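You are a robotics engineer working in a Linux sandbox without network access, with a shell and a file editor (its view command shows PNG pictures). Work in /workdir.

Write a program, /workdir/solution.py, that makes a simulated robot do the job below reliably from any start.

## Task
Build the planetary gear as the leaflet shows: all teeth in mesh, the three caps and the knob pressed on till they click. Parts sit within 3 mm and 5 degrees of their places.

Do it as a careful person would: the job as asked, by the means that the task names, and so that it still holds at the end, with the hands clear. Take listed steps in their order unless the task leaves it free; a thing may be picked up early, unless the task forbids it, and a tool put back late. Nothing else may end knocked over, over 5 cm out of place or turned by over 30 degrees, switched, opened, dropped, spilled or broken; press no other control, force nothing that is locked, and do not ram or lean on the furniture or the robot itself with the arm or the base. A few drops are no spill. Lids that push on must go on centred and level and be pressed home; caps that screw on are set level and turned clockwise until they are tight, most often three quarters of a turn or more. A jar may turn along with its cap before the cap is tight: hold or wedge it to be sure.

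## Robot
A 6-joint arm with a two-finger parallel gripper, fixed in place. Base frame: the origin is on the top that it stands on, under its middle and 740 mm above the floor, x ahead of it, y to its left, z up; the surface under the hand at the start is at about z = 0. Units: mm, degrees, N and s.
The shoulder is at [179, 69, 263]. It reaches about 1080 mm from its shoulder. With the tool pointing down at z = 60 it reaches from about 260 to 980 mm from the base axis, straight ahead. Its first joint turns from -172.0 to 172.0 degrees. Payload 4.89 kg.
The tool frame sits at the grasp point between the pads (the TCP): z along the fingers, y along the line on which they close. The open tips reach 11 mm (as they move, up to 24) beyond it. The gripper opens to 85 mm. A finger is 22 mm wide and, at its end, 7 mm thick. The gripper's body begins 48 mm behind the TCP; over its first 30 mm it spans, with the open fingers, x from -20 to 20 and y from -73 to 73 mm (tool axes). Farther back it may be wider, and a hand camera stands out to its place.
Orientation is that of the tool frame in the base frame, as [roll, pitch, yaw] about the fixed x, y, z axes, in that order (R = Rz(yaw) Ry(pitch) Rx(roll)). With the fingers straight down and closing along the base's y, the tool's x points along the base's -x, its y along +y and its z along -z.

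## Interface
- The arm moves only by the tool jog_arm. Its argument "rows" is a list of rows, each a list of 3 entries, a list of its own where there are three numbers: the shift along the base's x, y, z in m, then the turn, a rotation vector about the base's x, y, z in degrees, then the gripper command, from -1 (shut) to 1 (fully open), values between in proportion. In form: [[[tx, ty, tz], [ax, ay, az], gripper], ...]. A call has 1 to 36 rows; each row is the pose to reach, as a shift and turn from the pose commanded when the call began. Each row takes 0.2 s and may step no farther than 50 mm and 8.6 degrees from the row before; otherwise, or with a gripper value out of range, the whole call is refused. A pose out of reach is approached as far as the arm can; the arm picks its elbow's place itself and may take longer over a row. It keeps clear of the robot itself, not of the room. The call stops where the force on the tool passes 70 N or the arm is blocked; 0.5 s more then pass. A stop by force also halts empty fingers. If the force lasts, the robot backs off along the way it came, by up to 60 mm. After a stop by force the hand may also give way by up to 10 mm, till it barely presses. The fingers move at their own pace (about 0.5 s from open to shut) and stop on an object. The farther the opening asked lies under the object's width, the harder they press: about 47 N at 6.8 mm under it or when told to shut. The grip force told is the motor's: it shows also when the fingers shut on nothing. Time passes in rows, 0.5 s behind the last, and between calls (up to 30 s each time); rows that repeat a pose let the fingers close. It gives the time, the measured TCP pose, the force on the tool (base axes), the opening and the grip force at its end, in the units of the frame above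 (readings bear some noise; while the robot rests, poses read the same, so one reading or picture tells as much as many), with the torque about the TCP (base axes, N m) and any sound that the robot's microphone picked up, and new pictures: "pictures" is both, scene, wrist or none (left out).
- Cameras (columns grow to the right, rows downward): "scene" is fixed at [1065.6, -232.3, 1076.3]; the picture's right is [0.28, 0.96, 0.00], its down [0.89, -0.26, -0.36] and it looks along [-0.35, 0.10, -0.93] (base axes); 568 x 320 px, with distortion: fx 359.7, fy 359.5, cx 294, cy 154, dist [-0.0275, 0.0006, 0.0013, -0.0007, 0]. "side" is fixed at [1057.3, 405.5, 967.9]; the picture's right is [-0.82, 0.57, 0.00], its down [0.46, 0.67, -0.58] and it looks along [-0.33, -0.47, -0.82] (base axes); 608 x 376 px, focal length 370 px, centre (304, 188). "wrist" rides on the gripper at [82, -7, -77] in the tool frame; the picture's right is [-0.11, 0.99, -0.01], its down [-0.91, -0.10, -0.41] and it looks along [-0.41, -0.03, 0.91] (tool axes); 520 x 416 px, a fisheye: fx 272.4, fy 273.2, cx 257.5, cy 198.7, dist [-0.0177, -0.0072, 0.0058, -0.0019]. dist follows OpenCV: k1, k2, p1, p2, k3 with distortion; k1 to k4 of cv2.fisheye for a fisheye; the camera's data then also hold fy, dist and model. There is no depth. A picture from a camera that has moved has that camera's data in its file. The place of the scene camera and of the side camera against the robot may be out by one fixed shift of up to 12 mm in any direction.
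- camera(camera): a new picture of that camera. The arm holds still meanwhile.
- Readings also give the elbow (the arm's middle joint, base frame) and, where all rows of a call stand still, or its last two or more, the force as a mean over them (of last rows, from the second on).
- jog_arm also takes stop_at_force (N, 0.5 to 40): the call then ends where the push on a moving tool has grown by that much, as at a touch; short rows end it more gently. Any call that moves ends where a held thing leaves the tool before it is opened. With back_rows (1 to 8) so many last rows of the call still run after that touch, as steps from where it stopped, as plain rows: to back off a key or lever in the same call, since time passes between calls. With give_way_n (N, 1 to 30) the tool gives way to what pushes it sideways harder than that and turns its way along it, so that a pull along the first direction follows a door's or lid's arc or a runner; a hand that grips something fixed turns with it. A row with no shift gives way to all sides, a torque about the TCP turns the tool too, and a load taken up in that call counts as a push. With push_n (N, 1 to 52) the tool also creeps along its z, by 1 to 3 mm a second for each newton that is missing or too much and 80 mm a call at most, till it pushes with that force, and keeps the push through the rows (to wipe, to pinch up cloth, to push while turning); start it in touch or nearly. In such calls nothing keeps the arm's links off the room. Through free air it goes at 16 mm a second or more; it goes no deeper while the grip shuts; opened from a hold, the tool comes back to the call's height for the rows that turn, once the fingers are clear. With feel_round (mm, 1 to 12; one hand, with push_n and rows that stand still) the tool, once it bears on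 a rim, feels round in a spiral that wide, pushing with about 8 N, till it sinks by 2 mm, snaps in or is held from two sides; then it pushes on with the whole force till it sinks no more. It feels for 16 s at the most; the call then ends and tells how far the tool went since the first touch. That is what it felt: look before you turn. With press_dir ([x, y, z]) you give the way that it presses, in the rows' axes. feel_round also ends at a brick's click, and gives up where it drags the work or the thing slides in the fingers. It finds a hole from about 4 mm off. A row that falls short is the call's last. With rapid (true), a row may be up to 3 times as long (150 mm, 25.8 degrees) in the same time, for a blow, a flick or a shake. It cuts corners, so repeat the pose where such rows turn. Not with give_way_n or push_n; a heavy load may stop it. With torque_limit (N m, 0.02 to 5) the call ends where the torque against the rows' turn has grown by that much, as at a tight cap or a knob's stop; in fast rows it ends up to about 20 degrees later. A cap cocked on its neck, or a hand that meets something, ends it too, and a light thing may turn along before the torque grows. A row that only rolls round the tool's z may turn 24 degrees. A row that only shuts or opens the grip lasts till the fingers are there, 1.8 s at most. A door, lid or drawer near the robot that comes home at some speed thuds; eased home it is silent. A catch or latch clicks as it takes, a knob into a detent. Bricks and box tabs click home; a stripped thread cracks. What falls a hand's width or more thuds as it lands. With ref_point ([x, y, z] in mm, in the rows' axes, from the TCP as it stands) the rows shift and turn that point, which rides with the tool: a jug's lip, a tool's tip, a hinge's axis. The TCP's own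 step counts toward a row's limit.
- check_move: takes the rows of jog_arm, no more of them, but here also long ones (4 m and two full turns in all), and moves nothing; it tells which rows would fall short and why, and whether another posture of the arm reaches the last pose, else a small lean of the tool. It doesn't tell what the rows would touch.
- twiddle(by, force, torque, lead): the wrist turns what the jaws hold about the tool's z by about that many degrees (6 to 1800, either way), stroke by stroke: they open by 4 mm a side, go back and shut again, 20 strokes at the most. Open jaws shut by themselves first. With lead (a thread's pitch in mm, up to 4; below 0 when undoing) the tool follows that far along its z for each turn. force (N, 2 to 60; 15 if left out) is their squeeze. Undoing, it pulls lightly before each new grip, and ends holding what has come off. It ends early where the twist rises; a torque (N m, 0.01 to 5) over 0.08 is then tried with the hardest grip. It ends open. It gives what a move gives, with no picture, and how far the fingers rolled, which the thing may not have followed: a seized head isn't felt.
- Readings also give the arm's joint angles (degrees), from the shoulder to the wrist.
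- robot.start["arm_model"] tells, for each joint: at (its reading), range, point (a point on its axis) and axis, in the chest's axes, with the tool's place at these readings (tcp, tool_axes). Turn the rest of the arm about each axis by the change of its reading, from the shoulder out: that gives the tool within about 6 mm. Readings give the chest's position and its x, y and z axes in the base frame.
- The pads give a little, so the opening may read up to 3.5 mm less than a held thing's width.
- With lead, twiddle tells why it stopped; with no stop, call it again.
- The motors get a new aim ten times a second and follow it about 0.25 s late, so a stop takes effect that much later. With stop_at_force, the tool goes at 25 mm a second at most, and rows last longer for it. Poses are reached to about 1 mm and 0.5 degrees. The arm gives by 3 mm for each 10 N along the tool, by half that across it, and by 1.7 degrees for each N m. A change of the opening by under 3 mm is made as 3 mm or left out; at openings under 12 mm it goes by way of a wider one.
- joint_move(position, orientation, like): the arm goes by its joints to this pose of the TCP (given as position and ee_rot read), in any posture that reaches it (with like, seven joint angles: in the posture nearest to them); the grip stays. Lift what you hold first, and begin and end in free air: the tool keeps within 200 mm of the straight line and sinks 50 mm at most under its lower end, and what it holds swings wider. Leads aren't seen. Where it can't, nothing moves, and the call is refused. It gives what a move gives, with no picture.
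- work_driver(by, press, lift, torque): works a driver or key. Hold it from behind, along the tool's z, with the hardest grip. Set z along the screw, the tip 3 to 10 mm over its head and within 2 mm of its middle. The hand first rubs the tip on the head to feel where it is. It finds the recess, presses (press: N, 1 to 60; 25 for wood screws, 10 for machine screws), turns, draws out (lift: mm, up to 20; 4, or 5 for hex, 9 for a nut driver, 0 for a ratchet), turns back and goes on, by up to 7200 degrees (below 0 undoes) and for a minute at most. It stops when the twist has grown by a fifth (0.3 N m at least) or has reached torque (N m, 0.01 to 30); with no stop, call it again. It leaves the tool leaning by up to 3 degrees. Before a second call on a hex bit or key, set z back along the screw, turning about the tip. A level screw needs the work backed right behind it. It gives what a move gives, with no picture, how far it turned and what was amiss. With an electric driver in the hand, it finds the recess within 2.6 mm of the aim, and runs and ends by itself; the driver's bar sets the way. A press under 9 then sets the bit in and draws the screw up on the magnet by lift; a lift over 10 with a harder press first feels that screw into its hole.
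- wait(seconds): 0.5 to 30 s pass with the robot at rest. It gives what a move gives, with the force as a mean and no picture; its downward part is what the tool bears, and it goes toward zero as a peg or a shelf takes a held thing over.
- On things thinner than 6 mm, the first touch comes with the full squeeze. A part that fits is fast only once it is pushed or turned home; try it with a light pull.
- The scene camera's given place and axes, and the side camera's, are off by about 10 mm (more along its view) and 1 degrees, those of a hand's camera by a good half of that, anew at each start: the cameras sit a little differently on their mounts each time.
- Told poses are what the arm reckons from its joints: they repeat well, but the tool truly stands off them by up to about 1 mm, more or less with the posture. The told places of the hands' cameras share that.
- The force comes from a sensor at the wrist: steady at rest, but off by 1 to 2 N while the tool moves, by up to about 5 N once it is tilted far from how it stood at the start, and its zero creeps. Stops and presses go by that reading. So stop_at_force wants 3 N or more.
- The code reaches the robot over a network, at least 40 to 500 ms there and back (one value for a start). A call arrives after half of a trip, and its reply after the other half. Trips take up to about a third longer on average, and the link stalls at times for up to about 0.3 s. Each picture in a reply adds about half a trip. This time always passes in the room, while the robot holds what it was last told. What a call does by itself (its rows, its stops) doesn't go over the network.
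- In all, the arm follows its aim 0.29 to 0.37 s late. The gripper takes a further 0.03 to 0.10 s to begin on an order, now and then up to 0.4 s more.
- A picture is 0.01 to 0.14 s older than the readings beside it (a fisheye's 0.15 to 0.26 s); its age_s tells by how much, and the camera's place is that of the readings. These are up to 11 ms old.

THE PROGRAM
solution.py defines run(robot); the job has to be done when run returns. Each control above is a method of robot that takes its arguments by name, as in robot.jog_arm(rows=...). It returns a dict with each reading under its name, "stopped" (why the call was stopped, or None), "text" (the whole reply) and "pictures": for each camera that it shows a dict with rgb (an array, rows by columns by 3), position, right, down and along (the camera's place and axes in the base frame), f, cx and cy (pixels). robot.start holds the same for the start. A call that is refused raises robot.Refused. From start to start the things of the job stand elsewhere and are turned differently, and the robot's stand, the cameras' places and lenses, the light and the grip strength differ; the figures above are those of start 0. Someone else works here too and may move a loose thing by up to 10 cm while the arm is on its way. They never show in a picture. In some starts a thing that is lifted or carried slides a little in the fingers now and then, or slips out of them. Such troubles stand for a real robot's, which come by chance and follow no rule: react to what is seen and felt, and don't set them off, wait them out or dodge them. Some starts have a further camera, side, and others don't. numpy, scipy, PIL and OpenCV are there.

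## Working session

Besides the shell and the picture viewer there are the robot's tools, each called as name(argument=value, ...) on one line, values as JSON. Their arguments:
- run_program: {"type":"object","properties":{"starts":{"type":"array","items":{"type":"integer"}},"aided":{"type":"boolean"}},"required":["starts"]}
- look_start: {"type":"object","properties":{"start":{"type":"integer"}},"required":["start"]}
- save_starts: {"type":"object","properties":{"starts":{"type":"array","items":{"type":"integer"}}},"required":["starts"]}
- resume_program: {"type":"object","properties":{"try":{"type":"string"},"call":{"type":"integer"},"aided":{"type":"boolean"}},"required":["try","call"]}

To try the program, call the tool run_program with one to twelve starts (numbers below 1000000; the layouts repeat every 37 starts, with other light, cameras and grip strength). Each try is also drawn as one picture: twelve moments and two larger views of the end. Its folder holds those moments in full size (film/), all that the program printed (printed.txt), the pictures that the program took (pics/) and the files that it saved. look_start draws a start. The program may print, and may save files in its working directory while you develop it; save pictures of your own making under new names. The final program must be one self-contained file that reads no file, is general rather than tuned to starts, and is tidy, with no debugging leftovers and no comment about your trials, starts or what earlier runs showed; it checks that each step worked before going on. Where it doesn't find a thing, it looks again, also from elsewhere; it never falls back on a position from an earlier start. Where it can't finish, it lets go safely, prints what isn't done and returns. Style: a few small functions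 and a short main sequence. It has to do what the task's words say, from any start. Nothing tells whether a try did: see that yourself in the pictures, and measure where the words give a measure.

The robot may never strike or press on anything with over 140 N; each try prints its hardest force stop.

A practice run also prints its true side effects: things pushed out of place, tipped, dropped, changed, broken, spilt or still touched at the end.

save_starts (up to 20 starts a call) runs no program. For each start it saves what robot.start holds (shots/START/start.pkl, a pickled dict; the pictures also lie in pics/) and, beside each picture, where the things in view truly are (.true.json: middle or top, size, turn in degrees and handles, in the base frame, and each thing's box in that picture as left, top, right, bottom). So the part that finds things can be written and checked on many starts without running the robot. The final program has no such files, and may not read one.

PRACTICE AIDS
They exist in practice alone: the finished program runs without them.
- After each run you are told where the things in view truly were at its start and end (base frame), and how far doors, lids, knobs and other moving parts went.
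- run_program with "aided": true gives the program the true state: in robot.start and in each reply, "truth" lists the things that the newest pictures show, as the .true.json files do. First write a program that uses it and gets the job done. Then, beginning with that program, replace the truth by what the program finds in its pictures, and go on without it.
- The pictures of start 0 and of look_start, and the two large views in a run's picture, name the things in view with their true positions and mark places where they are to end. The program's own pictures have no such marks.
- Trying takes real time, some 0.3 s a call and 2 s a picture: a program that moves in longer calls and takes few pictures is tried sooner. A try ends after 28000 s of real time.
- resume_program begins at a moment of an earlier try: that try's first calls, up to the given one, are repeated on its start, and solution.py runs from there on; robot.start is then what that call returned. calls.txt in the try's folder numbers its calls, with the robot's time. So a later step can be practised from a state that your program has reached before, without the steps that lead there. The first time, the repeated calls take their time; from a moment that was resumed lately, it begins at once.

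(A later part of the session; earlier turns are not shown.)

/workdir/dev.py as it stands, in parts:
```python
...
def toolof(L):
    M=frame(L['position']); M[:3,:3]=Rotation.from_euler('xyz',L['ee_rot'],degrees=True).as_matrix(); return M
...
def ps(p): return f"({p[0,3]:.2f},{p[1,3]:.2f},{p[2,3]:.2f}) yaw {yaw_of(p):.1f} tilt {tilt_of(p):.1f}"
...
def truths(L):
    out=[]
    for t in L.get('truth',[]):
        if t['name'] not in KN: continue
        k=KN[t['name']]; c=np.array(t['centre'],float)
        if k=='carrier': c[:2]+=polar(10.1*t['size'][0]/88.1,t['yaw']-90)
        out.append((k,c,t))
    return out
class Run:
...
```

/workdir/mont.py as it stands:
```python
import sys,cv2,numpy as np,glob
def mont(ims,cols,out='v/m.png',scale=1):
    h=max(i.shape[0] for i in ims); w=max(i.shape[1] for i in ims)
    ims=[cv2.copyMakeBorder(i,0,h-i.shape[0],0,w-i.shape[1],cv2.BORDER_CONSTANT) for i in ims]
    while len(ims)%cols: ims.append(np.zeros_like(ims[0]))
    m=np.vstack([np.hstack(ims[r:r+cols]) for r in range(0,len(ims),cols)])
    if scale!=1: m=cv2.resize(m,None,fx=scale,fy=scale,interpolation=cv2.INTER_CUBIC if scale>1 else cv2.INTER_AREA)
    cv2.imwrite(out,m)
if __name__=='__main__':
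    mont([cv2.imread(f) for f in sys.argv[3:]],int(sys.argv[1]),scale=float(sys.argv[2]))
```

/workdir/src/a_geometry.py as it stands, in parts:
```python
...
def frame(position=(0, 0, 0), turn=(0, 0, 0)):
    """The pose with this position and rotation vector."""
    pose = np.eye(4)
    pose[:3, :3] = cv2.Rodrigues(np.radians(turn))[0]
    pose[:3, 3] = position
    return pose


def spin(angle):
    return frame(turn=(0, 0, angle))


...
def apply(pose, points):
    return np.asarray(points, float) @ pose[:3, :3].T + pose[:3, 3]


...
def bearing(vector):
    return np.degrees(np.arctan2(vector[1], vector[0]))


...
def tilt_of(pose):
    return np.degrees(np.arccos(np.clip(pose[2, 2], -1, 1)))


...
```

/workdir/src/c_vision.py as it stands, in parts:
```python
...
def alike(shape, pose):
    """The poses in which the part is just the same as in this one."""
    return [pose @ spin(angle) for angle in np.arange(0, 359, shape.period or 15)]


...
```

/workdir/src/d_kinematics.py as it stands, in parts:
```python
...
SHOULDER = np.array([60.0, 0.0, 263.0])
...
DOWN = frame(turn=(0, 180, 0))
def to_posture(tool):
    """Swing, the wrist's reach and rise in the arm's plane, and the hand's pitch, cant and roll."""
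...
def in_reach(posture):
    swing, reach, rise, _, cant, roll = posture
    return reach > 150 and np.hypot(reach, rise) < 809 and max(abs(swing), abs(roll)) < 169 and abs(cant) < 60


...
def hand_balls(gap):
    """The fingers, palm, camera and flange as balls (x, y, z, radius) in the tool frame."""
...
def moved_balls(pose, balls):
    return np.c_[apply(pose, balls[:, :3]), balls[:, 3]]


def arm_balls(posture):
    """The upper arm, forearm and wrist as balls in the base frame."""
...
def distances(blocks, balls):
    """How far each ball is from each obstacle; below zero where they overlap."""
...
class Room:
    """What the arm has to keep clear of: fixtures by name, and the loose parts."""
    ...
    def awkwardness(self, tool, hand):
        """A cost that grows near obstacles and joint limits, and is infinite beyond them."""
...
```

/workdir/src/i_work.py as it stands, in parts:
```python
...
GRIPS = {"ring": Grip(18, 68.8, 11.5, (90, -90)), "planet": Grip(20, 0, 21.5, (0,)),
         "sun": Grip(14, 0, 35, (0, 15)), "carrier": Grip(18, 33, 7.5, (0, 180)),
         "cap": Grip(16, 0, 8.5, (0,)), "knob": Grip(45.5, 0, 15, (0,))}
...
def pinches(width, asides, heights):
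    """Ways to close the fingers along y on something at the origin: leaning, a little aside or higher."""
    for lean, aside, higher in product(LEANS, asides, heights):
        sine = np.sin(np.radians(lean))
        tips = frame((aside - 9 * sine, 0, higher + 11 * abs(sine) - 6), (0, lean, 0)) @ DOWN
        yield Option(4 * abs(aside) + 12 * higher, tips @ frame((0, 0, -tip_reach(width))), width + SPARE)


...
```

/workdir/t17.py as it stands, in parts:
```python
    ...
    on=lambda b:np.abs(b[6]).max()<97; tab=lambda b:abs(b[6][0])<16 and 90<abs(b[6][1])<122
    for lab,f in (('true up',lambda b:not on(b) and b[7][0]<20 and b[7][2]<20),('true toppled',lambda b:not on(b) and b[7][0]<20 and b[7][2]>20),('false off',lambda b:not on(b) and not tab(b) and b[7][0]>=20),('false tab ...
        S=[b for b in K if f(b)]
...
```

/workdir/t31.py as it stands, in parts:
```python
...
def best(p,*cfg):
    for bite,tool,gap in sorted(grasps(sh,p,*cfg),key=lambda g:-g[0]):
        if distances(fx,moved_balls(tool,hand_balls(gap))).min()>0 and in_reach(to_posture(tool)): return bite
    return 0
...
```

```bash
cd /workdir && echo == 10; awk '/HARNESS drop cap/{f++} f>1' runs/024_start10/log.txt | grep -e 'part cap' -e chosen -e aside -e ends| sed 's/stopped in row.*tool got//' | cut -c1-150 | head -52; echo == 2; awk '/HARNESS drop cap/{f++} f' runs/024_start2/log.txt | grep -v -e loose -e darkness -e seated | uniq -w 10 -c | cut -c1-150 | head -14; grep leaflet runs/024_start2/log.txt; echo == 8;  awk '/HARNESS drop knob/{f++} f' runs/024_start8/log.txt | cut -c1-150 | head -24;  grep leaflet runs/024_start8/log.txt
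```

```text
== 10
  ends [92, 93] [1.01 0.14 0.7 ]
  chosen 361 410 23 [ -30.35  541.68 -151.33   44.37   20.61  160.21] 0
  part cap 88 94 (855.53,-201.54,1.13) yaw -97.4 tilt 88.8 0.49 0.4 TRUE-EST [ 0.96  0.23 -0.31] yaw 88.0 tilt 90
  chosen 13 33 16 [ 17.17 651.54  -5.52 -31.61 -25.91 144.62] 0
  ends [101] [0.39 0.7 ]
  chosen 486 558 23 [-40.69 656.16 -51.04 -35.84  46.38  45.09] 0
  part cap 97 102 (748.98,-170.19,9.31) yaw 7.2 tilt 180.0 0.61 0.48 TRUE-EST [0.02 0.19 0.19] yaw 7.0 tilt 180
  chosen 270 290 24 [ 21.26 576.28 -28.85 -16.93 -36.8  116.93] 0
  aside  [ 0.7 -0.4  0.2] 83.74270449786947
  ends [106] [0.53 0.7 ]
  chosen 487 521 23 [ 22.45 596.1  -61.99 -28.34 -50.56 -54.47] 0
  part cap 106 110 (645.23,172.09,9.44) yaw 10.2 tilt 179.3 0.63 0.58 TRUE-EST [-0.3  -0.02  0.06] yaw 55.0 tilt 180
  chosen 273 293 24 [ -56.56  513.5   -22.83  -20.57   35.1  -123.13] 0
  aside  [0.  0.7 1.9] 83.99938960155102
  ends [114] [0.59 0.7 ]
  chosen 486 521 23 [-45.94 712.72 -27.93 -54.54  15.42  10.6 ] 0
  part cap 114 118 (600.97,-268.04,9.50) yaw 7.7 tilt 179.6 0.62 0.64 TRUE-EST [-0.01  0.09 -0.  ] yaw 27.0 tilt 180
  chosen 261 282 24 [ 21.31 576.62 -28.79 -16.96 -36.79 116.99] 0
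  aside  [ 0.5 -0.9  0.3] 83.93320891657227
  ends [126, 127] [1.01 0.15 0.7 ]
  chosen 342 375 23 [ 16.06 690.74 -34.04 -49.21 -31.13 -24.04] 0
  part cap 122 128 (621.56,157.75,0.42) yaw 126.4 tilt 84.0 0.46 0.54 TRUE-EST [-0.46 -0.64 -0.31] yaw -44.0 tilt 87
  chosen 13 34 24 [ -54.05  503.54  -12.64  -14.29   28.94 -117.76] 0
  aside  [-0.7  0.4  0.7] 3.3593549470202606
  ends [132] [0.99 0.7 ]
  chosen 63 96 23 [ -43.1   505.12    7.03   -5.49    5.83 -133.38] 0
  part cap 132 136 (593.06,-279.57,-7.51) yaw -2.4 tilt 0.0 0.66 0.66 TRUE-EST [-0.06 -0.43  0.01] yaw -99.0 tilt 0
  chosen 0 56 22 [ -22.25  544.3    60.1    -5.63    5.41 -136.98] 0
  chosen 0 43 0 [ -20.    524.33   63.4    -0.      0.   -125.  ] 0
  ends [141] [0.52 0.7 ]
  chosen 486 521 23 [-49.16 667.75 -59.81 -29.67  49.94  53.41] 0
  part cap 141 145 (750.19,-292.67,9.55) yaw -0.7 tilt 179.8 0.65 0.59 TRUE-EST [-0.17 -0.31 -0.05] yaw -28.0 tilt 180
  chosen 260 280 24 [ 21.26 576.35 -28.84 -16.93 -36.8  116.93] 0
  aside  [ 0.3 -0.6  0.1] 83.77362050524184
  ends [149] [0.47 0.7 ]
  chosen 487 520 23 [ 21.8  635.38 -47.83 -38.01 -44.79 -42.04] 0
  part cap 149 153 (636.33,179.76,9.50) yaw 3.0 tilt 179.3 0.63 0.58 TRUE-EST [-0.31  0.34 -0.  ] yaw 10.0 tilt 180
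  chosen 271 292 24 [ -56.61  513.62  -22.78  -20.6    35.08 -123.18] 0
  aside  [0.6 0.7 1.2] 84.46213225203992
  ends [157] [0.57 0.7 ]
  chosen 487 521 23 [-47.65 688.31 -29.12 -53.36  20.45  14.85] 0
  part cap 157 161 (599.15,-259.13,9.55) yaw -3.3 tilt 179.7 0.63 0.63 TRUE-EST [-0.11  0.11 -0.05] yaw 10.0 tilt 180
  chosen 270 291 24 [ 21.27 576.3  -28.84 -16.93 -36.8  116.93] 0
  aside  [-0.2 -0.4  0.5] 84.13293920461602
  ends [165] [0.49 0.7 ]
  chosen 485 518 23 [ 23.99 557.8  -74.93 -20.16 -53.44 -65.57] 0
  part cap 165 169 (636.63,177.08,9.52) yaw 2.0 tilt 179.6 0.65 0.61 TRUE-EST [ 0.4  -0.14 -0.02] yaw -18.0 tilt 180
  chosen 268 290 16 [ -56.54  513.4   -22.83  -20.55   35.1  -123.11] 0
  ends [179, 180] [0.12 1.07 0.7 ]
  chosen 353 390 23 [ 16.16 763.17 -35.92 -47.86  33.55  26.57] 0
  part cap 175 181 (621.02,455.56,1.14) yaw 91.8 tilt 91.6 0.48 0.38 TRUE-EST [-0.68  0.12  0.1 ] yaw 64.0 tilt 90
  chosen 11 31 24 [ 18.9  558.39 -17.49 -11.44 -30.09 111.98] 0
== 2
      1 HARNESS drop cap (435.85,-256.10,97.60) yaw 68.7 tilt 1.1 from plate 86
      1 TROUBLE the part slipped out of the fingers 467.2 thud
      1 STEP Step(kind='cap', axle=120, height=37, entry=11) 477.4
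      1   change 49 60 [ 502.52 -233.06   16.67] 0.012353825 TRUE-EST [  7.48 -28.94  23.83] yaw -29.0 tilt 0
      1   examine 61 (342.10,-402.04,-6.19) yaw -9.8 tilt 0.0 0.36
      1   any way 64 (347.69,-408.39,2.96) yaw -114.5 tilt 96.9 0.49 TRUE-EST [ 0.23 -0.19 -0.05] yaw 43.0 tilt 86
      1   ends [65, 66] [0.81 0.14 0.7 ]
      1 TROUBLE the cap was hemmed in 516.3 None
      1 STEP Step(kind='cap', axle=120, height=37, entry=11) 528.6
      1   change 49 69 [ 499.26 -226.63   16.67] 0.0049216202 TRUE-EST [ 10.74 -35.37  23.83] yaw -29.0 tilt 0
      1   examine 70 (341.98,-402.09,-6.19) yaw -8.1 tilt 0.0 0.35
      1   any way 73 (347.67,-408.51,2.66) yaw -68.2 tilt 96.4 0.49 TRUE-EST [ 0.24 -0.09  0.17] yaw 43.0 tilt 86
      1   ends [74, 75] [0.76 0.19 0.7 ]
      1 TROUBLE the cap was hemmed in 567.4 None
leaflet (572.57,-406.56,-5.00) yaw -96.1 tilt 0.0 409.51240796174943 1
leaflet (571.04,-410.94,-6.19) yaw -96.5 tilt 0.0 418.7014771537127 7
== 8
HARNESS drop knob (799.72,337.03,77.88) yaw 38.4 tilt 9.3 from plate 125
TROUBLE the part slipped out of the fingers 899.4 None
  loose 114 carrier(740,199)1.0
  seated 115 [ 0.62 -1.71 -0.  ] 0.05 TRUE-EST [-217.48  152.18  -64.75] yaw 46.0 tilt 48
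  loose 115 
STEP Step(kind='knob', axle=None, height=58, entry=11) 909.7
  loose 116 
  loose 117 carrier(740,184)1.0
  loose 118 carrier(739,261)1.0
  loose 119 carrier(739,261)1.0
  loose 120 carrier(725,201)1.0
  loose 121 carrier(722,240)1.0
  loose 122 cap(838,118)1.0 carrier(722,240)1.0
  loose 123 cap(838,118)1.0 carrier(722,240)1.0
  loose 124 carrier(751,193)1.0 cap(838,118)1.0
  loose 125 
  loose 126 cap(830,116)0.9 cap(655,124)0.9
TROUBLE no knob is in sight 963.0 None
  loose 127 cap(655,123)0.9
  seated 128 [-1.39 -0.97 -0.  ] 0.1 TRUE-EST [-217.48  152.18  -64.75] yaw 46.0 tilt 48
  loose 128 
STEP Step(kind='knob', axle=None, height=58, entry=11) 974.0
  loose 129 
  loose 130 carrier(740,182)1.0
leaflet (565.03,236.97,-5.00) yaw 176.6 tilt 0.0 405.8463073118958 1
leaflet (560.97,230.15,-9.30) yaw 177.2 tilt 0.0 392.31127124885836 7
```

```bash
cd /workdir && cat > press.py <<'E'
import glob,pickle,sys
for d in sorted(glob.glob(f'runs/{sys.argv[1]}*')):
    try: R=pickle.load(open(d+'/rec.pkl','rb'))
    except Exception: continue
    last=None
    for n,L in enumerate(R['shots']):
        k=[(k,v) for k,v in L.items() if 'hardest' in k or 'press' in k]
        if k and k!=last: print(d,n,'t',R['shots'][n-1]['t'],L['t'],k); last=k
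E
python3 press.py 0; ls runs/024_start15; grep -n "hardest" -r runs/024_start15/*.txt | cut -c1-100 | head -3
```

```text
runs/018_start15 93 t 715.0 722.8 [('hardest press of base, trunk or arm so far', '35 N')]
runs/018_start9 52 t 354.0 377.4 [('hardest press of base, trunk or arm so far', '58 N')]
runs/019_start14 73 t 569.9 592.9 [('hardest press of base, trunk or arm so far', '44 N')]
runs/020_start9 57 t 436.7 443.4 [('hardest press of base, trunk or arm so far', '52 N')]
runs/021_start15 168 t 1254.4 1261.5 [('hardest press of base, trunk or arm so far', '39 N')]
runs/023_start18 44 t 385.0 398.6 [('hardest press of base, trunk or arm so far', '39 N')]
runs/024_start15 101 t 808.4 815.9 [('hardest press of base, trunk or arm so far', '41 N')]
calls.txt
film
film.png
log.txt
moves.txt
pics
printed.txt
rec.pkl
solution.py
runs/024_start15/log.txt:276:  felt {'mean force': [0.09, -0.2, 7.46], 'the tool went since the firs
runs/024_start15/log.txt:278:  felt {'mean force': [-0.53, 0.95, 7.04], 'the tool went since the fir
runs/024_start15/log.txt:280:  felt {'mean force': [0.69, 1.61, 7.26], 'the tool went since the firs
```

```bash
cd /workdir && cat > t1.py <<'E'
from dev import *
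import re
for r,t0,t1 in (('018_start15',715,722.8),('018_start9',354,377.4),('019_start14',569.9,592.9),('020_start9',436.7,443.4),('021_start15',1254.4,1261.5),('023_start18',385,398.6),('024_start15',808.4,815.9)):
    R=Run(r); print(r,'leaflet',ps(R.leaflet)); names=list(R.fixtures)
    for l in open(R.d+'/moves.txt'):
        m=re.match(r'(\d+) t (\S+) (\[.*?\]) (\[.*?\]) (.*)',l)
        if t0<=float(m[2])<=t1:
            T=toolof(dict(position=eval(m[3]),ee_rot=eval(m[4]))); p=to_posture(T); B=arm_balls(p); D=distances(list(R.fixtures.values()),B); i,j=np.unravel_index(D.argmin(),D.shape)
            print('  ',m[1],m[2],m[3],p.round(),names[i],j,round(D.min()),m[5][:110])
E
OMP_NUM_THREADS=1 python3 t1.py
```

```text
018_start15 leaflet (536.44,168.00,-4.62) yaw 178.0 tilt 0.0
   423 715.0 [925.8, 520.3, 55.0] [ 21. 788. -53.  30.  11. 161.] face 14 28 F [-0.3, -0.8, 0.7] gap 72.0 0.1   PIC92
   424 716.1 [925.5, 522.2, 55.0] [ 22. 787. -55.  31.   8. 168.] face 15 28 F [0.1, -1.2, 0.6] gap 58.8 0.1   
   425 718.0 [926.4, 521.0, 33.7] [ 22. 787. -77.  32.   7. 168.] face 15 14 F [-0.1, -0.4, 1.7] gap 58.8 0.0   
   426 720.3 [927.1, 521.1, 34.4] [ 22. 787. -77.  32.   7. 168.] face 15 14 F [0.1, -0.5, 0.8] gap 46.8 42.2   
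   427 721.5 [925.7, 521.2, 53.9] [ 22. 787. -56.  31.   7. 168.] face 15 28 F [0.3, 0.1, 0.0] gap 46.8 42.3   
   428 722.8 [925.8, 521.2, 54.1] [ 22. 787. -56.  31.   7. 168.] face 15 28 F [0.4, -0.2, -0.5] gap 46.8 42.3   PIC93
018_start9 leaflet (574.43,249.54,-4.90) yaw 175.2 tilt 0.0
   214 354.0 [919.2, 289.5, 48.7] [ 10. 797.  28.  -0.  -0. -20.] face 14 25 F [0.1, -1.1, 0.0] gap 40.3 0.0   PIC51
   215 355.5 [919.3, 289.3, 49.2] [ 10. 797.  28.  -0.  -0. -20.] face 14 25 F [0.0, -1.0, -0.1] gap 27.2 0.1   
   216 357.4 [921.0, 290.3, 26.5] [ 10. 797.   5.   1.  -0. -20.] face 14 17 F [0.1, -0.2, 0.5] gap 27.2 0.1   
   217 358.8 [920.5, 291.4, 25.7] [ 10. 796.   4.   1.   0. -20.] face 14 18 F [0.5, 0.2, 1.0] gap 15.7 29.7   
   218 359.9 [918.6, 290.4, 45.4] [ 10. 795.  24.   0.   0. -20.] face 14 28 F [0.1, -0.4, -0.7] gap 15.7 29.3   
   219 361.5 [919.1, 290.5, 105.1] [ 10. 796.  84.   0.   0. -20.] face 14 46 F [-0.2, -0.7, -0.6] gap 15.7 29.8   
   221 366.0 [655.4, -74.6, 67.7] [ -41.  441.  -33.  -15.   55. -108.] column 0 48 F [-1.2, 1.0, 2.5] gap 15.7 29.0   
   222 370.0 [655.6, -74.8, 21.4] [ -41.  442.  -79.  -15.   54. -108.] column 0 53 F [-1.2, 1.1, 3.2] gap 15.7 29.3  stopped in row 17: the force on the tool changed by as much as was ask 
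   223 371.5 [654.8, -73.9, 21.4] [ -41.  439.  -80.  -15.   54. -108.] column 0 53 F [-1.6, 1.2, 2.9] gap 23.5 0.0   
   224 373.1 [654.8, -74.4, 91.6] [ -41.  439.  -10.  -15.   54. -108.] column 0 46 F [-1.8, 1.7, 1.9] gap 23.5 0.1   
   226 375.8 [655.2, -84.2, 295.3] [ -21.  486.  274.    0.    0. -111.] column 0 40 F [0.3, -0.3, -1.5] gap 23.5 0.0   
   227 377.4 [655.3, -84.2, 295.0] [ -21.  486.  274.    0.    0. -111.] column 0 40 F [0.1, -0.2, -1.2] gap 85.1 0.0   PIC52
019_start14 leaflet (488.49,315.71,-9.26) yaw -176.4 tilt 0.0
   327 569.9 [825.9, 265.9, 42.3] [ 23. 791. -38. -28. -51. -56.] face 10 36 F [-2.8, 0.9, 1.8] gap 40.8 0.0   PIC72
   328 571.5 [825.9, 265.9, 42.2] [ 23. 791. -39. -28. -51. -56.] face 10 36 F [-2.4, 1.0, 1.6] gap 24.8 0.1   
   329 573.4 [826.8, 266.1, 19.5] [ 23. 791. -61. -27. -51. -56.] face 10 23 F [-2.7, 0.8, 1.6] gap 24.8 0.1   
   330 574.9 [827.2, 266.2, 20.0] [ 23. 793. -61. -28. -51. -56.] face 10 21 F [-2.7, 0.5, 2.1] gap 16.4 32.2   
   331 576.1 [826.4, 265.2, 40.6] [ 23. 792. -40. -28. -51. -56.] face 10 33 F [-2.7, 0.5, 1.4] gap 16.4 32.3   
   332 577.6 [825.8, 264.9, 100.0] [ 23. 792.  19. -28. -51. -56.] face 10 62 F [-2.5, 0.4, 1.3] gap 16.4 32.3   
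   334 583.2 [629.3, -21.4, 38.5] [-29. 405. -19.   0.  32. -89.] column 0 46 F [-0.7, 0.1, -0.6] gap 16.4 32.4   
   335 585.7 [629.0, -21.2, 17.3] [-29. 405. -40.   0.  32. -89.] column 0 48 F [0.2, -0.2, 0.1] gap 16.4 32.1  stopped in row 9: the force on the tool changed by as much as was aske 
   336 587.2 [629.0, -21.2, 17.2] [-29. 405. -40.   0.  32. -89.] column 0 48 F [-0.6, 0.1, -0.8] gap 24.0 0.0   
   337 588.9 [629.3, -21.3, 87.4] [-29. 405.  30.   0.  32. -89.] column 0 43 F [-0.3, 0.0, -1.2] gap 24.0 0.1   
   339 591.1 [626.1, -31.1, 291.2] [-17. 451. 270.  -0.   0. -92.] column 0 40 F [0.4, -0.3, 0.7] gap 24.0 0.1   
   340 592.9 [626.9, -30.5, 290.8] [-17. 452. 270.  -0.   0. -91.] column 0 40 F [0.3, -0.3, 0.1] gap 85.2 0.1   PIC73
020_start9 leaflet (575.18,251.03,-5.38) yaw 174.9 tilt 0.0
   285 436.7 [944.3, 354.8, 53.8] [  17.  777.  -22.   20.  -14. -146.] face 15 30 F [-1.8, 0.1, -0.7] gap 70.0 0.1   PIC56
   286 437.8 [943.8, 356.3, 53.7] [  18.  785.  -19.   18.  -17. -138.] face 15 18 F [-0.9, 0.2, -1.2] gap 52.1 0.0   
   287 439.6 [946.1, 355.8, 35.1] [  18.  786.  -38.   18.  -17. -138.] face 15 6 F [-1.0, 0.5, -0.8] gap 52.1 0.1   
   288 441.1 [946.4, 355.3, 34.6] [  18.  786.  -39.   18.  -17. -138.] face 15 5 F [-1.1, 0.1, -1.5] gap 44.8 37.7   
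   289 442.1 [944.7, 355.7, 52.8] [  18.  786.  -20.   18.  -17. -138.] face 15 17 F [-1.4, 0.6, -2.2] gap 44.8 37.2   
   290 443.4 [944.8, 355.6, 52.9] [  18.  786.  -19.   18.  -17. -138.] face 15 17 F [-1.4, 0.8, -2.1] gap 44.8 37.7   PIC57
021_start15 leaflet (537.14,168.90,-4.36) yaw 178.4 tilt 0.0
   704 1254.4 [926.0, 521.4, 54.8] [ 22. 787. -56.  32.   4.  -6.] face 15 26 F [-0.6, -0.8, 0.6] gap 71.2 0.0   PIC167
   705 1255.4 [926.0, 521.5, 54.8] [ 22. 787. -56.  32.   4.  -6.] face 15 26 F [-0.5, -0.9, 0.9] gap 53.2 0.0   
   706 1257.4 [926.3, 523.0, 34.8] [ 22. 788. -76.  32.   4.  -6.] face 15 10 F [-0.3, -1.2, 0.7] gap 53.2 0.0   
   707 1259.0 [926.6, 522.9, 34.8] [ 22. 788. -76.  32.   4.  -6.] face 15 10 F [-1.0, -1.2, 2.1] gap 46.8 42.0   
   708 1260.2 [925.3, 521.7, 53.9] [ 22. 787. -56.  32.   4.  -6.] face 15 25 F [-0.6, -0.4, 0.6] gap 46.8 41.4   
   709 1261.5 [925.4, 521.8, 54.2] [ 22. 788. -55.  32.   4.  -6.] face 15 25 F [-0.7, -0.4, 0.3] gap 46.8 41.4   PIC168
023_start18 leaflet (473.75,201.54,-1.56) yaw -178.1 tilt 0.0
   181 385.0 [715.1, 360.8, 84.0] [ 31. 797.  23. -42. -41. -36.] face 14 31 F [0.1, 0.1, -2.3] gap 33.3 0.1   PIC43
   182 386.5 [715.0, 360.9, 83.9] [ 31. 795.  23. -42. -41. -36.] face 14 35 F [0.5, 0.4, -1.5] gap 15.3 0.0   
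   183 389.1 [716.9, 361.8, 52.0] [ 31. 796.  -9. -42. -41. -36.] face 14 19 F [0.7, 0.7, -1.9] gap 15.3 0.0   
   185 391.2 [716.4, 361.3, 50.4] [ 31. 794. -10. -41. -41. -36.] face 14 21 F [0.9, 0.2, -2.3] gap 23.1 0.0   
   186 393.3 [715.4, 361.7, 117.7] [ 31. 794.  57. -42. -41. -36.] face 14 50 F [0.6, 0.2, -1.9] gap 23.1 0.0   
   188 396.6 [710.3, 352.5, 298.5] [ 18. 628. 278.  -0.  -0. -42.] column 0 45 F [-0.1, 1.2, -0.5] gap 23.1 0.1   
   189 398.6 [710.4, 352.4, 298.6] [ 18. 628. 278.  -0.  -0. -42.] column 0 45 F [-0.1, 0.9, -0.3] gap 85.3 0.0   PIC44
024_start15 leaflet (535.84,168.72,-3.85) yaw 178.5 tilt 0.0
   454 808.4 [925.5, 521.5, 55.7] [ 22. 787. -55.  32.   6. -10.] face 15 29 F [-0.4, -0.5, 0.7] gap 71.2 0.2   PIC100
   455 809.5 [926.2, 522.2, 55.6] [ 22. 788. -54.  32.   6.  -9.] face 15 27 F [-0.8, -0.8, 0.4] gap 53.2 0.0   
   456 811.4 [926.5, 522.7, 34.1] [ 22. 788. -77.  32.   6.  -9.] face 15 12 F [-0.5, -0.7, 0.7] gap 53.2 0.0   
   457 813.3 [927.3, 521.5, 34.5] [ 22. 788. -77.  32.   6.  -9.] face 15 12 F [0.6, 0.3, 2.2] gap 46.4 42.3   
   458 814.5 [926.1, 521.4, 53.4] [ 22. 788. -56.  31.   6.  -9.] face 15 26 F [-0.1, -0.6, 0.0] gap 46.4 42.1   
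   459 815.9 [925.9, 521.4, 54.0] [ 22. 788. -55.  31.   6.  -9.] face 15 27 F [-0.1, -0.8, -0.4] gap 46.4 42.5   PIC101
```

```bash
cd /workdir && cat > t1.py <<'E'
from dev import *
import re
for r,n in (('018_start15',92),('018_start9',51),('019_start14',72),('020_start9',56),('021_start15',167),('023_start18',43),('024_start15',100)):
    R=Run(r); L=R.shots[n]; p=to_posture(toolof(L)); B=arm_balls(p); S=frame(SHOULDER,(0,0,p[0]))
    e=apply(inv(S),L['elbow']); m=apply(inv(S),B[14,:3])
    T=[t for s in R.shots for t in s.get('truth',[]) if t['name']=='gear leaflet'][0]
    f=R.fixtures['face']; P=inv(np.vstack([f[:12].reshape(3,4),[0,0,0,1]])); top=apply(P,(f[12],0,f[14]))
    print(r,'elbow read',e,'model',m,L['joint angles'],L['chest position'],'| leaflet',T['centre'],T['size'],T['yaw'],'model top',top,'half',f[13])
rows=[]
for d in sorted(glob.glob('runs/01[2-9]*')+glob.glob('runs/02*')):
    try: R=pickle.load(open(d+'/rec.pkl','rb')); f=R['fixtures']['face']
    except Exception: continue
    tc=min([L['t'] for L in R['shots'] if any('hardest' in k for k in L)]+[1e9]); best=(99,)
    for l in open(d+'/moves.txt'):
        m=re.match(r'(\d+) t (\S+) (\[.*?\]) (\[.*?\]) (.*)',l)
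        if float(m[2])<=tc:
            p=to_posture(toolof(dict(position=eval(m[3]),ee_rot=eval(m[4])))); D=distances([f],arm_balls(p)[:33])[0]
            if D.min()<best[0]: best=(round(D.min(),1),int(D.argmin()),d[5:],m[2],p.round(),'CONTACT' if tc<1e9 else '')
    rows.append(best)
for b in sorted(rows,key=lambda b:b[0])[:60]: print(*b)
E
OMP_NUM_THREADS=1 python3 t1.py
```

```text
018_start15 elbow read [418.5    6.83  77.1 ] model [418.06 162.    76.5 ] [20.7, 79.6, 0.0, 29.7, 139.4, 78.7, 161.4] [0.2, 0.1, 263.1] | leaflet [445.0, 171.0, 122.0] [401.0, 184.0, 254.0] 88.0 model top [393.7  173.02 252.77] half 208.16575257385023
018_start9 elbow read [412.76   7.27 102.3 ] model [412.54 162.   102.15] [10.2, 76.1, 0.0, 24.8, 100.8, 90.2, -19.8] [-0.2, 0.2, 263.2] | leaflet [470.0, 256.0, 138.0] [450.0, 206.0, 284.0] 85.0 model top [412.98 263.   285.72] half 234.44629309830145
019_start14 elbow read [417.62   6.9   80.1 ] model [417.46 162.    79.7 ] [22.9, 79.2, 0.0, 28.4, 80.0, 140.7, -56.1] [0.0, -0.0, 262.9] | leaflet [392.0, 308.0, 121.0] [411.0, 189.0, 260.0] 94.0 model top [341.6  306.4  255.68] half 214.1406234370958
020_start9 elbow read [408.82   7.3  115.  ] model [409.27 162.   114.56] [17.4, 74.3, 0.0, 36.1, 130.1, 104.2, -145.8] [-0.1, 0.2, 263.2] | leaflet [470.0, 256.0, 138.0] [450.0, 206.0, 284.0] 85.0 model top [412.01 265.61 288.37] half 236.92289363512901
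021_start15 elbow read [418.35   6.44  77.  ] model [418.06 162.    76.48] [22.5, 79.6, 0.0, 30.2, 141.8, 86.1, -6.4] [0.2, 0.1, 263.1] | leaflet [445.0, 171.0, 122.0] [401.0, 184.0, 254.0] 88.0 model top [393.56 172.94 254.43] half 209.27390084440975
023_start18 elbow read [412.51   7.25 101.1 ] model [412.76 162.   101.28] [30.7, 76.2, 0.0, 25.2, 59.1, 130.9, -35.8] [0.1, -0.0, 262.9] | leaflet [374.0, 199.0, 135.0] [431.0, 198.0, 272.0] 92.0 model top [319.61 196.5  275.55] half 223.76812688319995
024_start15 elbow read [418.08   6.95  77.8 ] model [417.75 162.    78.14] [22.0, 79.4, 0.0, 30.3, 141.3, 83.9, -9.9] [0.2, 0.1, 263.1] | leaflet [445.0, 171.0, 122.0] [401.0, 184.0, 254.0] 88.0 model top [393.4  172.54 252.95] half 207.69224028382416
-8.3 3 016_start34 95.1 [-34. 770. -95.  35.   8. -12.] 
0.4 3 023_start34 1057.0 [ -37.  743. -110.   36.   18.  -23.] 
1.3 3 019_start34 448.7 [ -36.  740. -112.   38.   15.  -19.] 
5.1 15 020_start9 441.1 [  18.  786.  -39.   18.  -17. -138.] CONTACT
5.5 18 021_start15 202.0 [  32.  780. -102.   39.    8.   -9.] CONTACT
6.5 17 024_start15 182.2 [  32.  780. -104.   39.    8.  -10.] CONTACT
6.7 9 014_start18 280.2 [ 23. 764. -98.  38.  13. -16.] 
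7.2 18 018_start15 265.0 [  32.  780. -103.   39.    8.  -10.] CONTACT
7.5 8 022_start18 187.2 [ 21. 771. -94.  35.  22. 152.] 
8.5 8 024_start18 190.7 [ 21. 770. -95.  35.  21. 153.] 
9.4 8 023_start18 183.0 [ 21. 770. -94.  35.  21. 153.] CONTACT
10.0 8 017_start18 180.4 [ 21. 770. -94.  35.  21. 153.] 
10.3 8 021_start18 188.9 [ 21. 770. -94.  35.  21. 153.] 
11.4 16 018_start1 654.0 [  25.  767. -116.   40.    1.   -2.] 
12.7 30 018_start0 717.9 [-45. 375.  -1.   2.   8. 109.] 
13.2 16 020_start1 740.8 [  25.  766. -116.   40.    3.   -3.] 
13.6 16 023_start1 548.1 [  25.  766. -116.   40.    3.   -4.] 
15.1 32 018_start10 658.0 [-34. 414. -27.   8.  29. 101.] 
15.3 16 014_start13 192.9 [  28.  764. -109.   39.   10.  -12.] 
15.6 15 020_start13 180.3 [ 27. 791. -73.  28.  15. 155.] 
16.8 14 018_start9 357.4 [ 10. 797.   5.   1.  -0. -20.] CONTACT
17.1 17 013_start9 156.4 [ 25. 755. -68.  29.  15. 155.] 
19.6 15 023_start13 175.3 [ 27. 790. -75.  29.  15. 155.] 
19.8 15 019_start13 338.4 [ 27. 789. -75.  29.  15. 155.] 
20.4 7 019_start12 712.0 [  6. 801.  29. -32.  -1.  -2.] 
20.7 10 019_start14 574.9 [ 23. 793. -61. -28. -51. -56.] CONTACT
22.0 3 015_start34 460.6 [-37. 769.  50.   8.   6. 144.] 
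22.1 16 015_start35 443.8 [ 15. 771. -57.  21.  12. 153.] 
22.7 32 022_start10 483.6 [-36. 423. -18.  -1.  32.  89.] 
24.6 10 023_start29 478.5 [ -7. 782. -85.  -8. -57. -64.] 
25.6 18 013_start8 461.8 [ 27. 778. -78.  26.  20. 144.] 
26.0 8 021_start22 869.8 [-58. 787.  23. -16.   2.   5.] 
27.5 14 014_start14 503.7 [  27.  786.  -29.   12.  -10. -140.] 
28.0 18 020_start8 756.1 [ 31. 791. -56.  23.   6. -13.] 
29.8 32 021_start10 593.5 [-32. 412. -11.   5.  23. -76.] 
30.1 14 024_start8 424.4 [ 15. 781. -78.   1. -50. -68.] 
30.2 9 022_start28 433.5 [  8. 801.  29. -33.   6.  30.] 
30.4 17 023_start21 1088.5 [  37.  751. -141.   17.  -54. -110.] 
30.7 32 024_start4 792.9 [-46. 351.  59.  10.  -3.  13.] 
31.6 32 018_start4 1064.3 [ -13.  392.  -84.   29.  -33. -136.] 
33.7 8 014_start22 364.4 [-74. 767.   4.  -0.  -0.  78.] 
34.2 4 014_start19 212.6 [ -12.  777.   23.    0.   -0. -119.] 
34.5 32 022_start27 852.7 [-36. 553. -87. -10.  55.  78.] 
35.8 32 018_start6 695.1 [ 55. 694. -16. -24.  33.  51.] 
36.6 17 013_start1 200.4 [ 28. 777. -39.  19.  15. 142.] 
38.2 4 013_start10 373.6 [ -29.  748.   -0.   -0.    0. -102.] 
39.0 14 022_start29 629.4 [  4. 806.  37. -32.  -3.  -2.] 
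39.1 17 015_start25 394.9 [ 37. 771. -57.  26.  19. 146.] 
41.3 7 017_start22 389.3 [ -74.  767.    3.    0.   -0. -126.] 
42.3 16 023_start25 539.9 [ 36. 773. -81.  25.  21. 142.] 
42.8 32 023_start10 705.0 [ -23.  330.   78.   -0.    0. -143.] 
43.4 32 020_start4 557.5 [-44. 513. -33. -13. -41. -93.] 
43.7 32 015_start27 312.6 [-49. 481.  20. -12.  10.  41.] 
44.1 32 018_start11 902.4 [-41. 713.  17. -39.  11.  13.] 
45.8 6 014_start16 240.4 [ -12.  775.    3.   11.  -12. -132.] 
46.3 0 012_start0 505.1 [-17. 653.   5.   0.  -0. -62.] 
46.8 31 024_start10 80.9 [-48. 443.   2.   0.   0. 100.] 
48.0 16 019_start25 437.9 [ 37. 769. -83.  26.  19. 147.] 
49.1 15 015_start32 294.0 [ 28. 776.  -4.  -0.   0. 100.] 
51.6 31 013_start4 371.2 [-46. 524.  18.  -8.   0.   4.] 
```

```bash
cd /workdir && cat > t1.py <<'E'
from dev import *
import re
def edge(r,t):
    R=Run(r); f=R.fixtures['face']; P=inv(np.vstack([f[:12].reshape(3,4),[0,0,0,1]]))
    T=[t for s in R.shots for t in s.get('truth',[]) if t['name']=='gear leaflet'][0]; w=T['size'][0]
    E=apply(P,np.linspace((f[12]-5,-f[13]+7,f[14]-5),(f[12]-5,f[13]-7,f[14]-5),200))
    for l in open(R.d+'/moves.txt'):
        m=re.match(r'(\d+) t (\S+) (\[.*?\]) (\[.*?\]) (.*)',l)
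        if float(m[2])==t: p=to_posture(toolof(dict(position=eval(m[3]),ee_rot=eval(m[4]))))
    S=frame(SHOULDER,(0,0,p[0])); e=apply(inv(S),arm_balls(p)[14,:3]); U=S@frame((e[0],0,e[2]),(0,-bearing(e[[0,2]]),0))
    Q=apply(inv(U),E); out=[]
    for y in (0,60,100,140,170,200,220):
        i=np.abs(Q[:,1]-y).argmin(); out.append(f"({Q[i,0]:4.0f},{Q[i,2]:4.0f})" if abs(Q[i,1]-y)<3 else ' '*11)
    print(f"{r:12}",*out,'end',Q[Q[:,1].argmax()].round(),'true top',T['centre'][2]+T['size'][2]/2,'est',E[0,2].round())
print('contact; y= 0 60 100 140 170 200 220')
for a in (('018_start15',718.0),('018_start9',357.4),('019_start14',574.9),('020_start9',441.1),('021_start15',1259.0),('023_start18',389.1),('024_start15',811.4)): edge(*a)
print('none')
for a in (('016_start34',95.1),('023_start34',1057.0),('021_start15',202.0),('014_start18',280.2),('022_start18',187.2),('018_start1',654.0),('014_start13',192.9),('020_start13',180.3),('013_start9',156.4),('023_start13',175.3),('019_start12',712.0),('015_start35',443.8),('023_start29',478.5),('014_start14',503.7),('024_start8',424.4)): edge(*a)
E
OMP_NUM_THREADS=1 python3 t1.py
```

```text
contact; y= 0 60 100 140 170 200 220
018_start15  ( -76, -69) ( -50, -73) ( -32, -76) ( -16, -78) (  -3, -80) (  11, -82) (  19, -83) end [ 20. 223. -84.] true top 249.0 est 246.0
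018_start9   ( -90, -59) ( -74, -62) ( -64, -65) ( -53, -67) ( -46, -69) ( -38, -70) ( -33, -72) end [ 19. 416. -83.] true top 280.0 est 279.0
019_start14  (-114, -60) ( -93, -63) ( -80, -65) ( -65, -67) ( -55, -69) ( -45, -70) ( -38, -71) end [ 13. 369. -79.] true top 251.0 est 249.0
020_start9   ( -76, -56) ( -50, -62) ( -34, -65) ( -17, -69) (  -5, -71) (   8, -74) (  16, -76) end [ 73. 356. -88.] true top 280.0 est 282.0
021_start15  ( -73, -66) ( -46, -70) ( -28, -72) ( -11, -75) (   2, -77) (  15, -78) (  23, -80) end [ 23. 218. -80.] true top 249.0 est 248.0
023_start18  (-129, -57) ( -96, -64) ( -74, -68) ( -53, -73) ( -37, -76) ( -21, -80) (  -9, -82) end [ -6. 227. -83.] true top 271.0 est 269.0
024_start15  ( -75, -68) ( -48, -72) ( -31, -74) ( -14, -77) (  -1, -78) (  12, -80) (  20, -82) end [ 20. 219. -82.] true top 249.0 est 246.0
none
016_start34  (-124, -53) (-162, -46) (-186, -42) (-211, -37)                                     end [-224.  161.  -35.] true top 272.5 est 265.0
023_start34  (-115, -70) (-157, -60) (-184, -53) (-212, -46) (-231, -41)                         end [-235.  175.  -41.] true top 272.5 est 269.0
021_start15  ( -37, -66) (   4, -72) (  30, -75)                                                 end [ 55. 136. -78.] true top 249.0 est 248.0
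014_start18  (-143, -42) (-119, -47) (-103, -50) ( -87, -53) ( -75, -56) ( -63, -58) ( -55, -60) end [-26. 293. -66.] true top 271.0 est 277.0
022_start18  (-149, -45) (-129, -48) (-115, -51) (-102, -53) ( -91, -55) ( -81, -57) ( -74, -58) end [-49. 297. -63.] true top 271.0 est 269.0
018_start1   ( -64, -68) ( -27, -74) (  -1, -78) (  23, -82) (  42, -85) (  61, -88) (  73, -90) end [111. 280. -96.] true top 255.0 est 253.0
014_start13  ( -85, -67) ( -42, -75) ( -13, -80) (  15, -85) (  37, -89) (  59, -93) (  74, -96) end [ 131.  299. -106.] true top 238.5 est 258.0
020_start13  ( -92, -69) ( -49, -75) ( -21, -79) (   7, -83) (  28, -85) (  49, -88) (  64, -90) end [116. 296. -97.] true top 238.5 est 239.0
013_start9   ( -51, -72) ( -19, -81) (   3, -87) (  25, -93) (  42, -98) (  58,-102) (  68,-105) end [ 112.  301. -118.] true top 280.0 est 296.0
023_start13  ( -94, -73) ( -50, -79) ( -21, -83) (   8, -87) (  30, -90) (  52, -93) (  66, -95) end [ 118.  291. -102.] true top 238.5 est 236.0
019_start12  (-154, -59) (-141, -62) (-131, -64) (-122, -66) (-115, -68) (-108, -69) (-104, -70) end [-73. 353. -77.] true top 266.5 est 266.0
015_start35  ( -53, -77) ( -33, -82) ( -19, -86) (  -6, -89) (   5, -92)                         end [  5. 169. -92.] true top 252.0 est 277.0
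023_start29  ( -61, -73) ( -68, -72) ( -73, -71) ( -78, -70) ( -82, -70) ( -86, -69) ( -88, -69) end [-99. 308. -67.] true top 249.5 est 248.0
014_start14  (-102, -72) ( -77, -78) ( -60, -81) ( -44, -85) ( -31, -88) ( -19, -91) ( -10, -93) end [  41.  342. -104.] true top 251.0 est 265.0
024_start8   ( -70, -85) ( -51, -89) ( -38, -91) ( -25, -93) ( -15, -95) (  -6, -96) (   1, -98) end [  34.  323. -103.] true top 240.5 est 239.0
```

```bash
cd /workdir && cat > t3.py <<'E'
from dev import *
import dev
from types import SimpleNamespace as NS
dev.log=lambda *a:None
old=dev.arm_balls
def new(p):
    B=old(p); S=frame(SHOULDER,(0,0,p[0])); e=apply(inv(S),B[14,:3]); e[1]=195
    return np.vstack([B,np.r_[apply(S,e),84]])
for s in map(int,sys.argv[1:]):
    r=sorted(glob.glob(f'runs/*_start{s}'))[-1][5:]; R=Run(r); room=Room(); room.fixtures=dict(R.fixtures)
    for k,c,t in {(k,tuple(c.round())):(k,c,t) for L in R.shots[:10] for k,c,t in truths(L)}.values():
        if k=='leaflet' or norm(c[:2])<800: continue
        pose=frame((*c[:2],R.level),(0,0,t['yaw']-90)); *sz,ways=GRIPS[k]; w,out,up=np.multiply(sz,R.scale); res=[]
        O=[(cost+tilt_of(p@DOWN)/2,st@frame((out,0,up),(0,0,way))@p,gap) for way in ways[:1 if k=='sun' else 2] for cost,p,gap in pinches(w,(0,),(0,)) for st in alike(R.shapes[k],pose)]
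        for f in (old,new):
            dev.arm_balls=f; E=[o[0]+room.awkwardness(o[1],hand_balls(o[2])) for o in O]; i=np.argmin(E); p=to_posture(O[i][1]); D=distances([R.fixtures['face']],new(p))[0]
            res.append(f"cost {E[i]:4.0f} lean {tilt_of(O[i][1]@DOWN):2.0f} reach {p[1]:.0f} gap {D[:-1].min():3.0f} elbow {D[-1]:3.0f} n {np.isfinite(E).sum()}")
        if D.min()<40: print(r,k,c[:2].round(),*res,sep=' | ')
E
(OMP_NUM_THREADS=1 python3 t3.py $(seq 0 17) > o1.txt &  OMP_NUM_THREADS=1 python3 t3.py $(seq 18 36) > o2.txt; wait); cat o1.txt o2.txt
```

```text
023_start1 | knob | [910. 557.] | cost   30 lean 40 reach 767 gap  14 elbow  -0 n 9 | cost   33 lean 40 reach 766 gap  13 elbow   8 n 1
024_start8 | knob | [822. 640.] | cost   21 lean 24 reach 790 gap  28 elbow  47 n 33 | cost   21 lean 24 reach 790 gap  28 elbow  47 n 32
020_start9 | planet | [848. 583.] | cost   19 lean 24 reach 775 gap  20 elbow  23 n 23 | cost   20 lean 24 reach 775 gap  20 elbow  23 n 20
020_start9 | planet | [910. 425.] | cost   14 lean 16 reach 774 gap  36 elbow  13 n 45 | cost   17 lean 16 reach 776 gap  32 elbow  13 n 38
020_start9 | carrier | [603. 628.] | cost   22 lean  0 reach 748 gap  39 elbow 150 n 33 | cost   22 lean  0 reach 748 gap  39 elbow 150 n 33
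020_start9 | cap | [975. -39.] | cost   21 lean  8 reach 771 gap  31 elbow  57 n 114 | cost   21 lean  8 reach 771 gap  31 elbow  57 n 114
020_start9 | cap | [882. 371.] | cost   21 lean  8 reach 757 gap  62 elbow  39 n 142 | cost   22 lean  8 reach 757 gap  62 elbow  39 n 110
020_start9 | knob | [949. 354.] | cost   18 lean 16 reach 781 gap  21 elbow  -5 n 57 | cost   22 lean 24 reach 752 gap  44 elbow  19 n 39
023_start13 | planet | [885. 438.] | cost   11 lean  8 reach 789 gap  64 elbow  39 n 72 | cost   11 lean  8 reach 789 gap  64 elbow  39 n 72
023_start13 | planet | [863. 624.] | cost   25 lean 32 reach 787 gap  24 elbow  16 n 14 | cost   26 lean 32 reach 787 gap  24 elbow  16 n 10
024_start15 | planet | [830. 688.] | cost   35 lean 40 reach 781 gap   6 elbow  13 n 2 | cost   36 lean 40 reach 781 gap   6 elbow  13 n 2
024_start15 | knob | [931. 525.] | cost   29 lean 32 reach 787 gap  10 elbow -11 n 11 | cost  inf lean 56 reach 1055 gap -57 elbow  -7 n 0
024_start18 | planet | [901. 568.] | cost   29 lean 40 reach 765 gap  14 elbow -12 n 8 | cost   37 lean 40 reach 766 gap  11 elbow   5 n 3
021_start22 | cap | [ 277. -854.] | cost   18 lean  0 reach 771 gap  39 elbow  60 n 171 | cost   18 lean  0 reach 771 gap  39 elbow  60 n 171
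023_start25 | cap | [704. 752.] | cost   28 lean 24 reach 784 gap  37 elbow  38 n 39 | cost   28 lean 24 reach 784 gap  37 elbow  38 n 36
023_start34 | cap | [ 962. -410.] | cost   58 lean 40 reach 739 gap   1 elbow 126 n 5 | cost   58 lean 40 reach 739 gap   1 elbow 126 n 5
023_start34 | cap | [ 807. -427.] | cost   18 lean  0 reach 750 gap  32 elbow 143 n 199 | cost   18 lean  0 reach 750 gap  32 elbow 143 n 199
015_start35 | carrier | [988. 286.] | cost   29 lean 16 reach 765 gap  43 elbow  19 n 5 | cost   31 lean 16 reach 765 gap  43 elbow  19 n 4
015_start35 | cap | [936. 421.] | cost   29 lean 24 reach 765 gap  28 elbow  16 n 33 | cost   31 lean 24 reach 768 gap  23 elbow  19 n 24
```

```bash
cd /workdir && awk "/STEP.*'knob'/{f=1} f" runs/014_start15/log.txt | grep -m2 -e chosen -e part | cut -c1-150; cat > t4.py <<'E'
from dev import *
import dev
from types import SimpleNamespace as NS
dev.log=lambda *a:None
old=dev.arm_balls
def new(p):
    B=old(p); S=frame(SHOULDER,(0,0,p[0])); e=apply(inv(S),B[14,:3]); e[1]=195
    return np.vstack([B,np.r_[apply(S,e),84]])
for r,k,c in (('024_start15','knob',(931,525)),('024_start15','planet',(830,688)),('023_start1','knob',(910,557)),('024_start18','planet',(901,568))):
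    R=Run(r); room=Room(); room.fixtures=dict(R.fixtures); names=list(R.fixtures)
    pose=frame((*c,R.level)); *sz,ways=GRIPS[k]; w,out,up=np.multiply(sz,R.scale); res=[]
    for cost,p,gap in pinches(w,(0,-6,6),(0,4.5)):
        for a in range(0,360,8):
            T=pose@spin(a)@frame((out,0,up))@p; q=to_posture(T)
            if in_reach(q):
                H=distances(list(R.fixtures.values()),moved_balls(T,hand_balls(gap))); A=distances(list(R.fixtures.values()),new(q))
                res.append((-min(H.min()+8,A.min()),f"cost {cost:.0f} lean {tilt_of(T@DOWN):.0f} {q.round()} hand {H.min():.1f} {H.min(0).argmin()} arm {A[:,:-1].min():.0f} {names[A[:,:-1].min(1).argmin()]} {A[:,:-1].min(0).argmin()} elbow {A[:,-1].min():.0f}"))
    print(r,k); print(*[x for _,x in sorted(res)[:7]],sep='\n')
E
OMP_NUM_THREADS=1 python3 t4.py
```

```text
024_start15 knob
cost 78 lean 40 [  22.  760. -108.   40.    7.   -8.] hand 16.6 2 arm 33 face 15 elbow 11
cost 78 lean 40 [  23.  762. -108.   40.    0.   -0.] hand 16.6 2 arm 30 face 15 elbow 11
cost 78 lean 40 [  21.  760. -107.   39.   10.  168.] hand 16.6 0 arm 34 face 14 elbow 11
cost 78 lean 40 [  20.  761. -106.   38.   13.  -15.] hand 16.6 2 arm 33 face 14 elbow 9
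cost 78 lean 40 [  25.  767. -108.   40.   -6.    7.] hand 16.6 2 arm 24 face 16 elbow 8
cost 24 lean 40 [  22.  760. -112.   40.    7.   -8.] hand 12.1 2 arm 30 face 15 elbow 8
cost 24 lean 40 [  23.  762. -113.   40.    0.   -0.] hand 12.1 2 arm 27 face 15 elbow 8
024_start15 planet
cost 78 lean 40 [ 32. 774. -98.  39.  10. -13.] hand 22.8 2 arm 20 face 17 elbow 27
cost 78 lean 40 [ 33. 774. -99.  40.   4.  -5.] hand 22.8 2 arm 19 face 18 elbow 34
cost 78 lean 40 [ 31. 775. -97.  38.  13. 163.] hand 22.8 0 arm 19 face 17 elbow 23
cost 78 lean 48 [  31.  758. -133.   47.   12.  -11.] hand 12.1 20 arm 17 face 17 elbow 23
cost 24 lean 40 [  32.  774. -102.   39.   10.  -13.] hand 18.3 2 arm 17 face 17 elbow 24
cost 78 lean 40 [ 30. 777. -95.  37.  16. -20.] hand 22.8 2 arm 16 face 17 elbow 18
cost 78 lean 48 [  33.  758. -134.   48.    5.   -5.] hand 12.1 20 arm 16 face 18 elbow 30
023_start1 knob
cost 78 lean 40 [  26.  762. -112.   40.   -1.    2.] hand 15.8 2 arm 22 face 17 elbow 20
cost 78 lean 40 [  24.  759. -112.   40.    5.   -6.] hand 15.8 2 arm 26 face 16 elbow 18
cost 24 lean 40 [  26.  762. -117.   40.   -1.    2.] hand 11.3 2 arm 19 face 17 elbow 17
cost 24 lean 40 [  24.  759. -117.   40.    5.   -6.] hand 11.3 2 arm 22 face 16 elbow 15
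cost 78 lean 40 [  28.  768. -112.   39.   -7.    9.] hand 15.8 2 arm 14 face 17 elbow 19
cost 78 lean 40 [  23.  759. -111.   39.   11.  -13.] hand 15.8 2 arm 26 face 16 elbow 14
cost 78 lean 32 [ 26. 782. -81.  32.  -1.   2.] hand 15.8 2 arm 14 face 16 elbow 12
024_start18 planet
cost 78 lean 40 [ 21. 765. -91.  34.  22. -28.] hand 21.5 2 arm 15 face 8 elbow 14
cost 78 lean 40 [ 21. 762. -93.  36.  19. 156.] hand 21.5 0 arm 18 face 8 elbow 13
cost 78 lean 48 [  21.  746. -128.   43.   23.  158.] hand 21.4 0 arm 13 face 8 elbow 13
cost 78 lean 40 [ 22. 759. -95.  37.  16. -20.] hand 21.5 2 arm 21 face 9 elbow 13
cost 24 lean 40 [ 21. 765. -95.  34.  22. -28.] hand 17.0 2 arm 12 face 8 elbow 12
cost 78 lean 40 [ 23. 757. -96.  38.  13. 164.] hand 21.5 0 arm 22 face 9 elbow 11
cost 78 lean 48 [  21.  743. -129.   45.   19.  -19.] hand 10.8 20 arm 16 face 8 elbow 11
```

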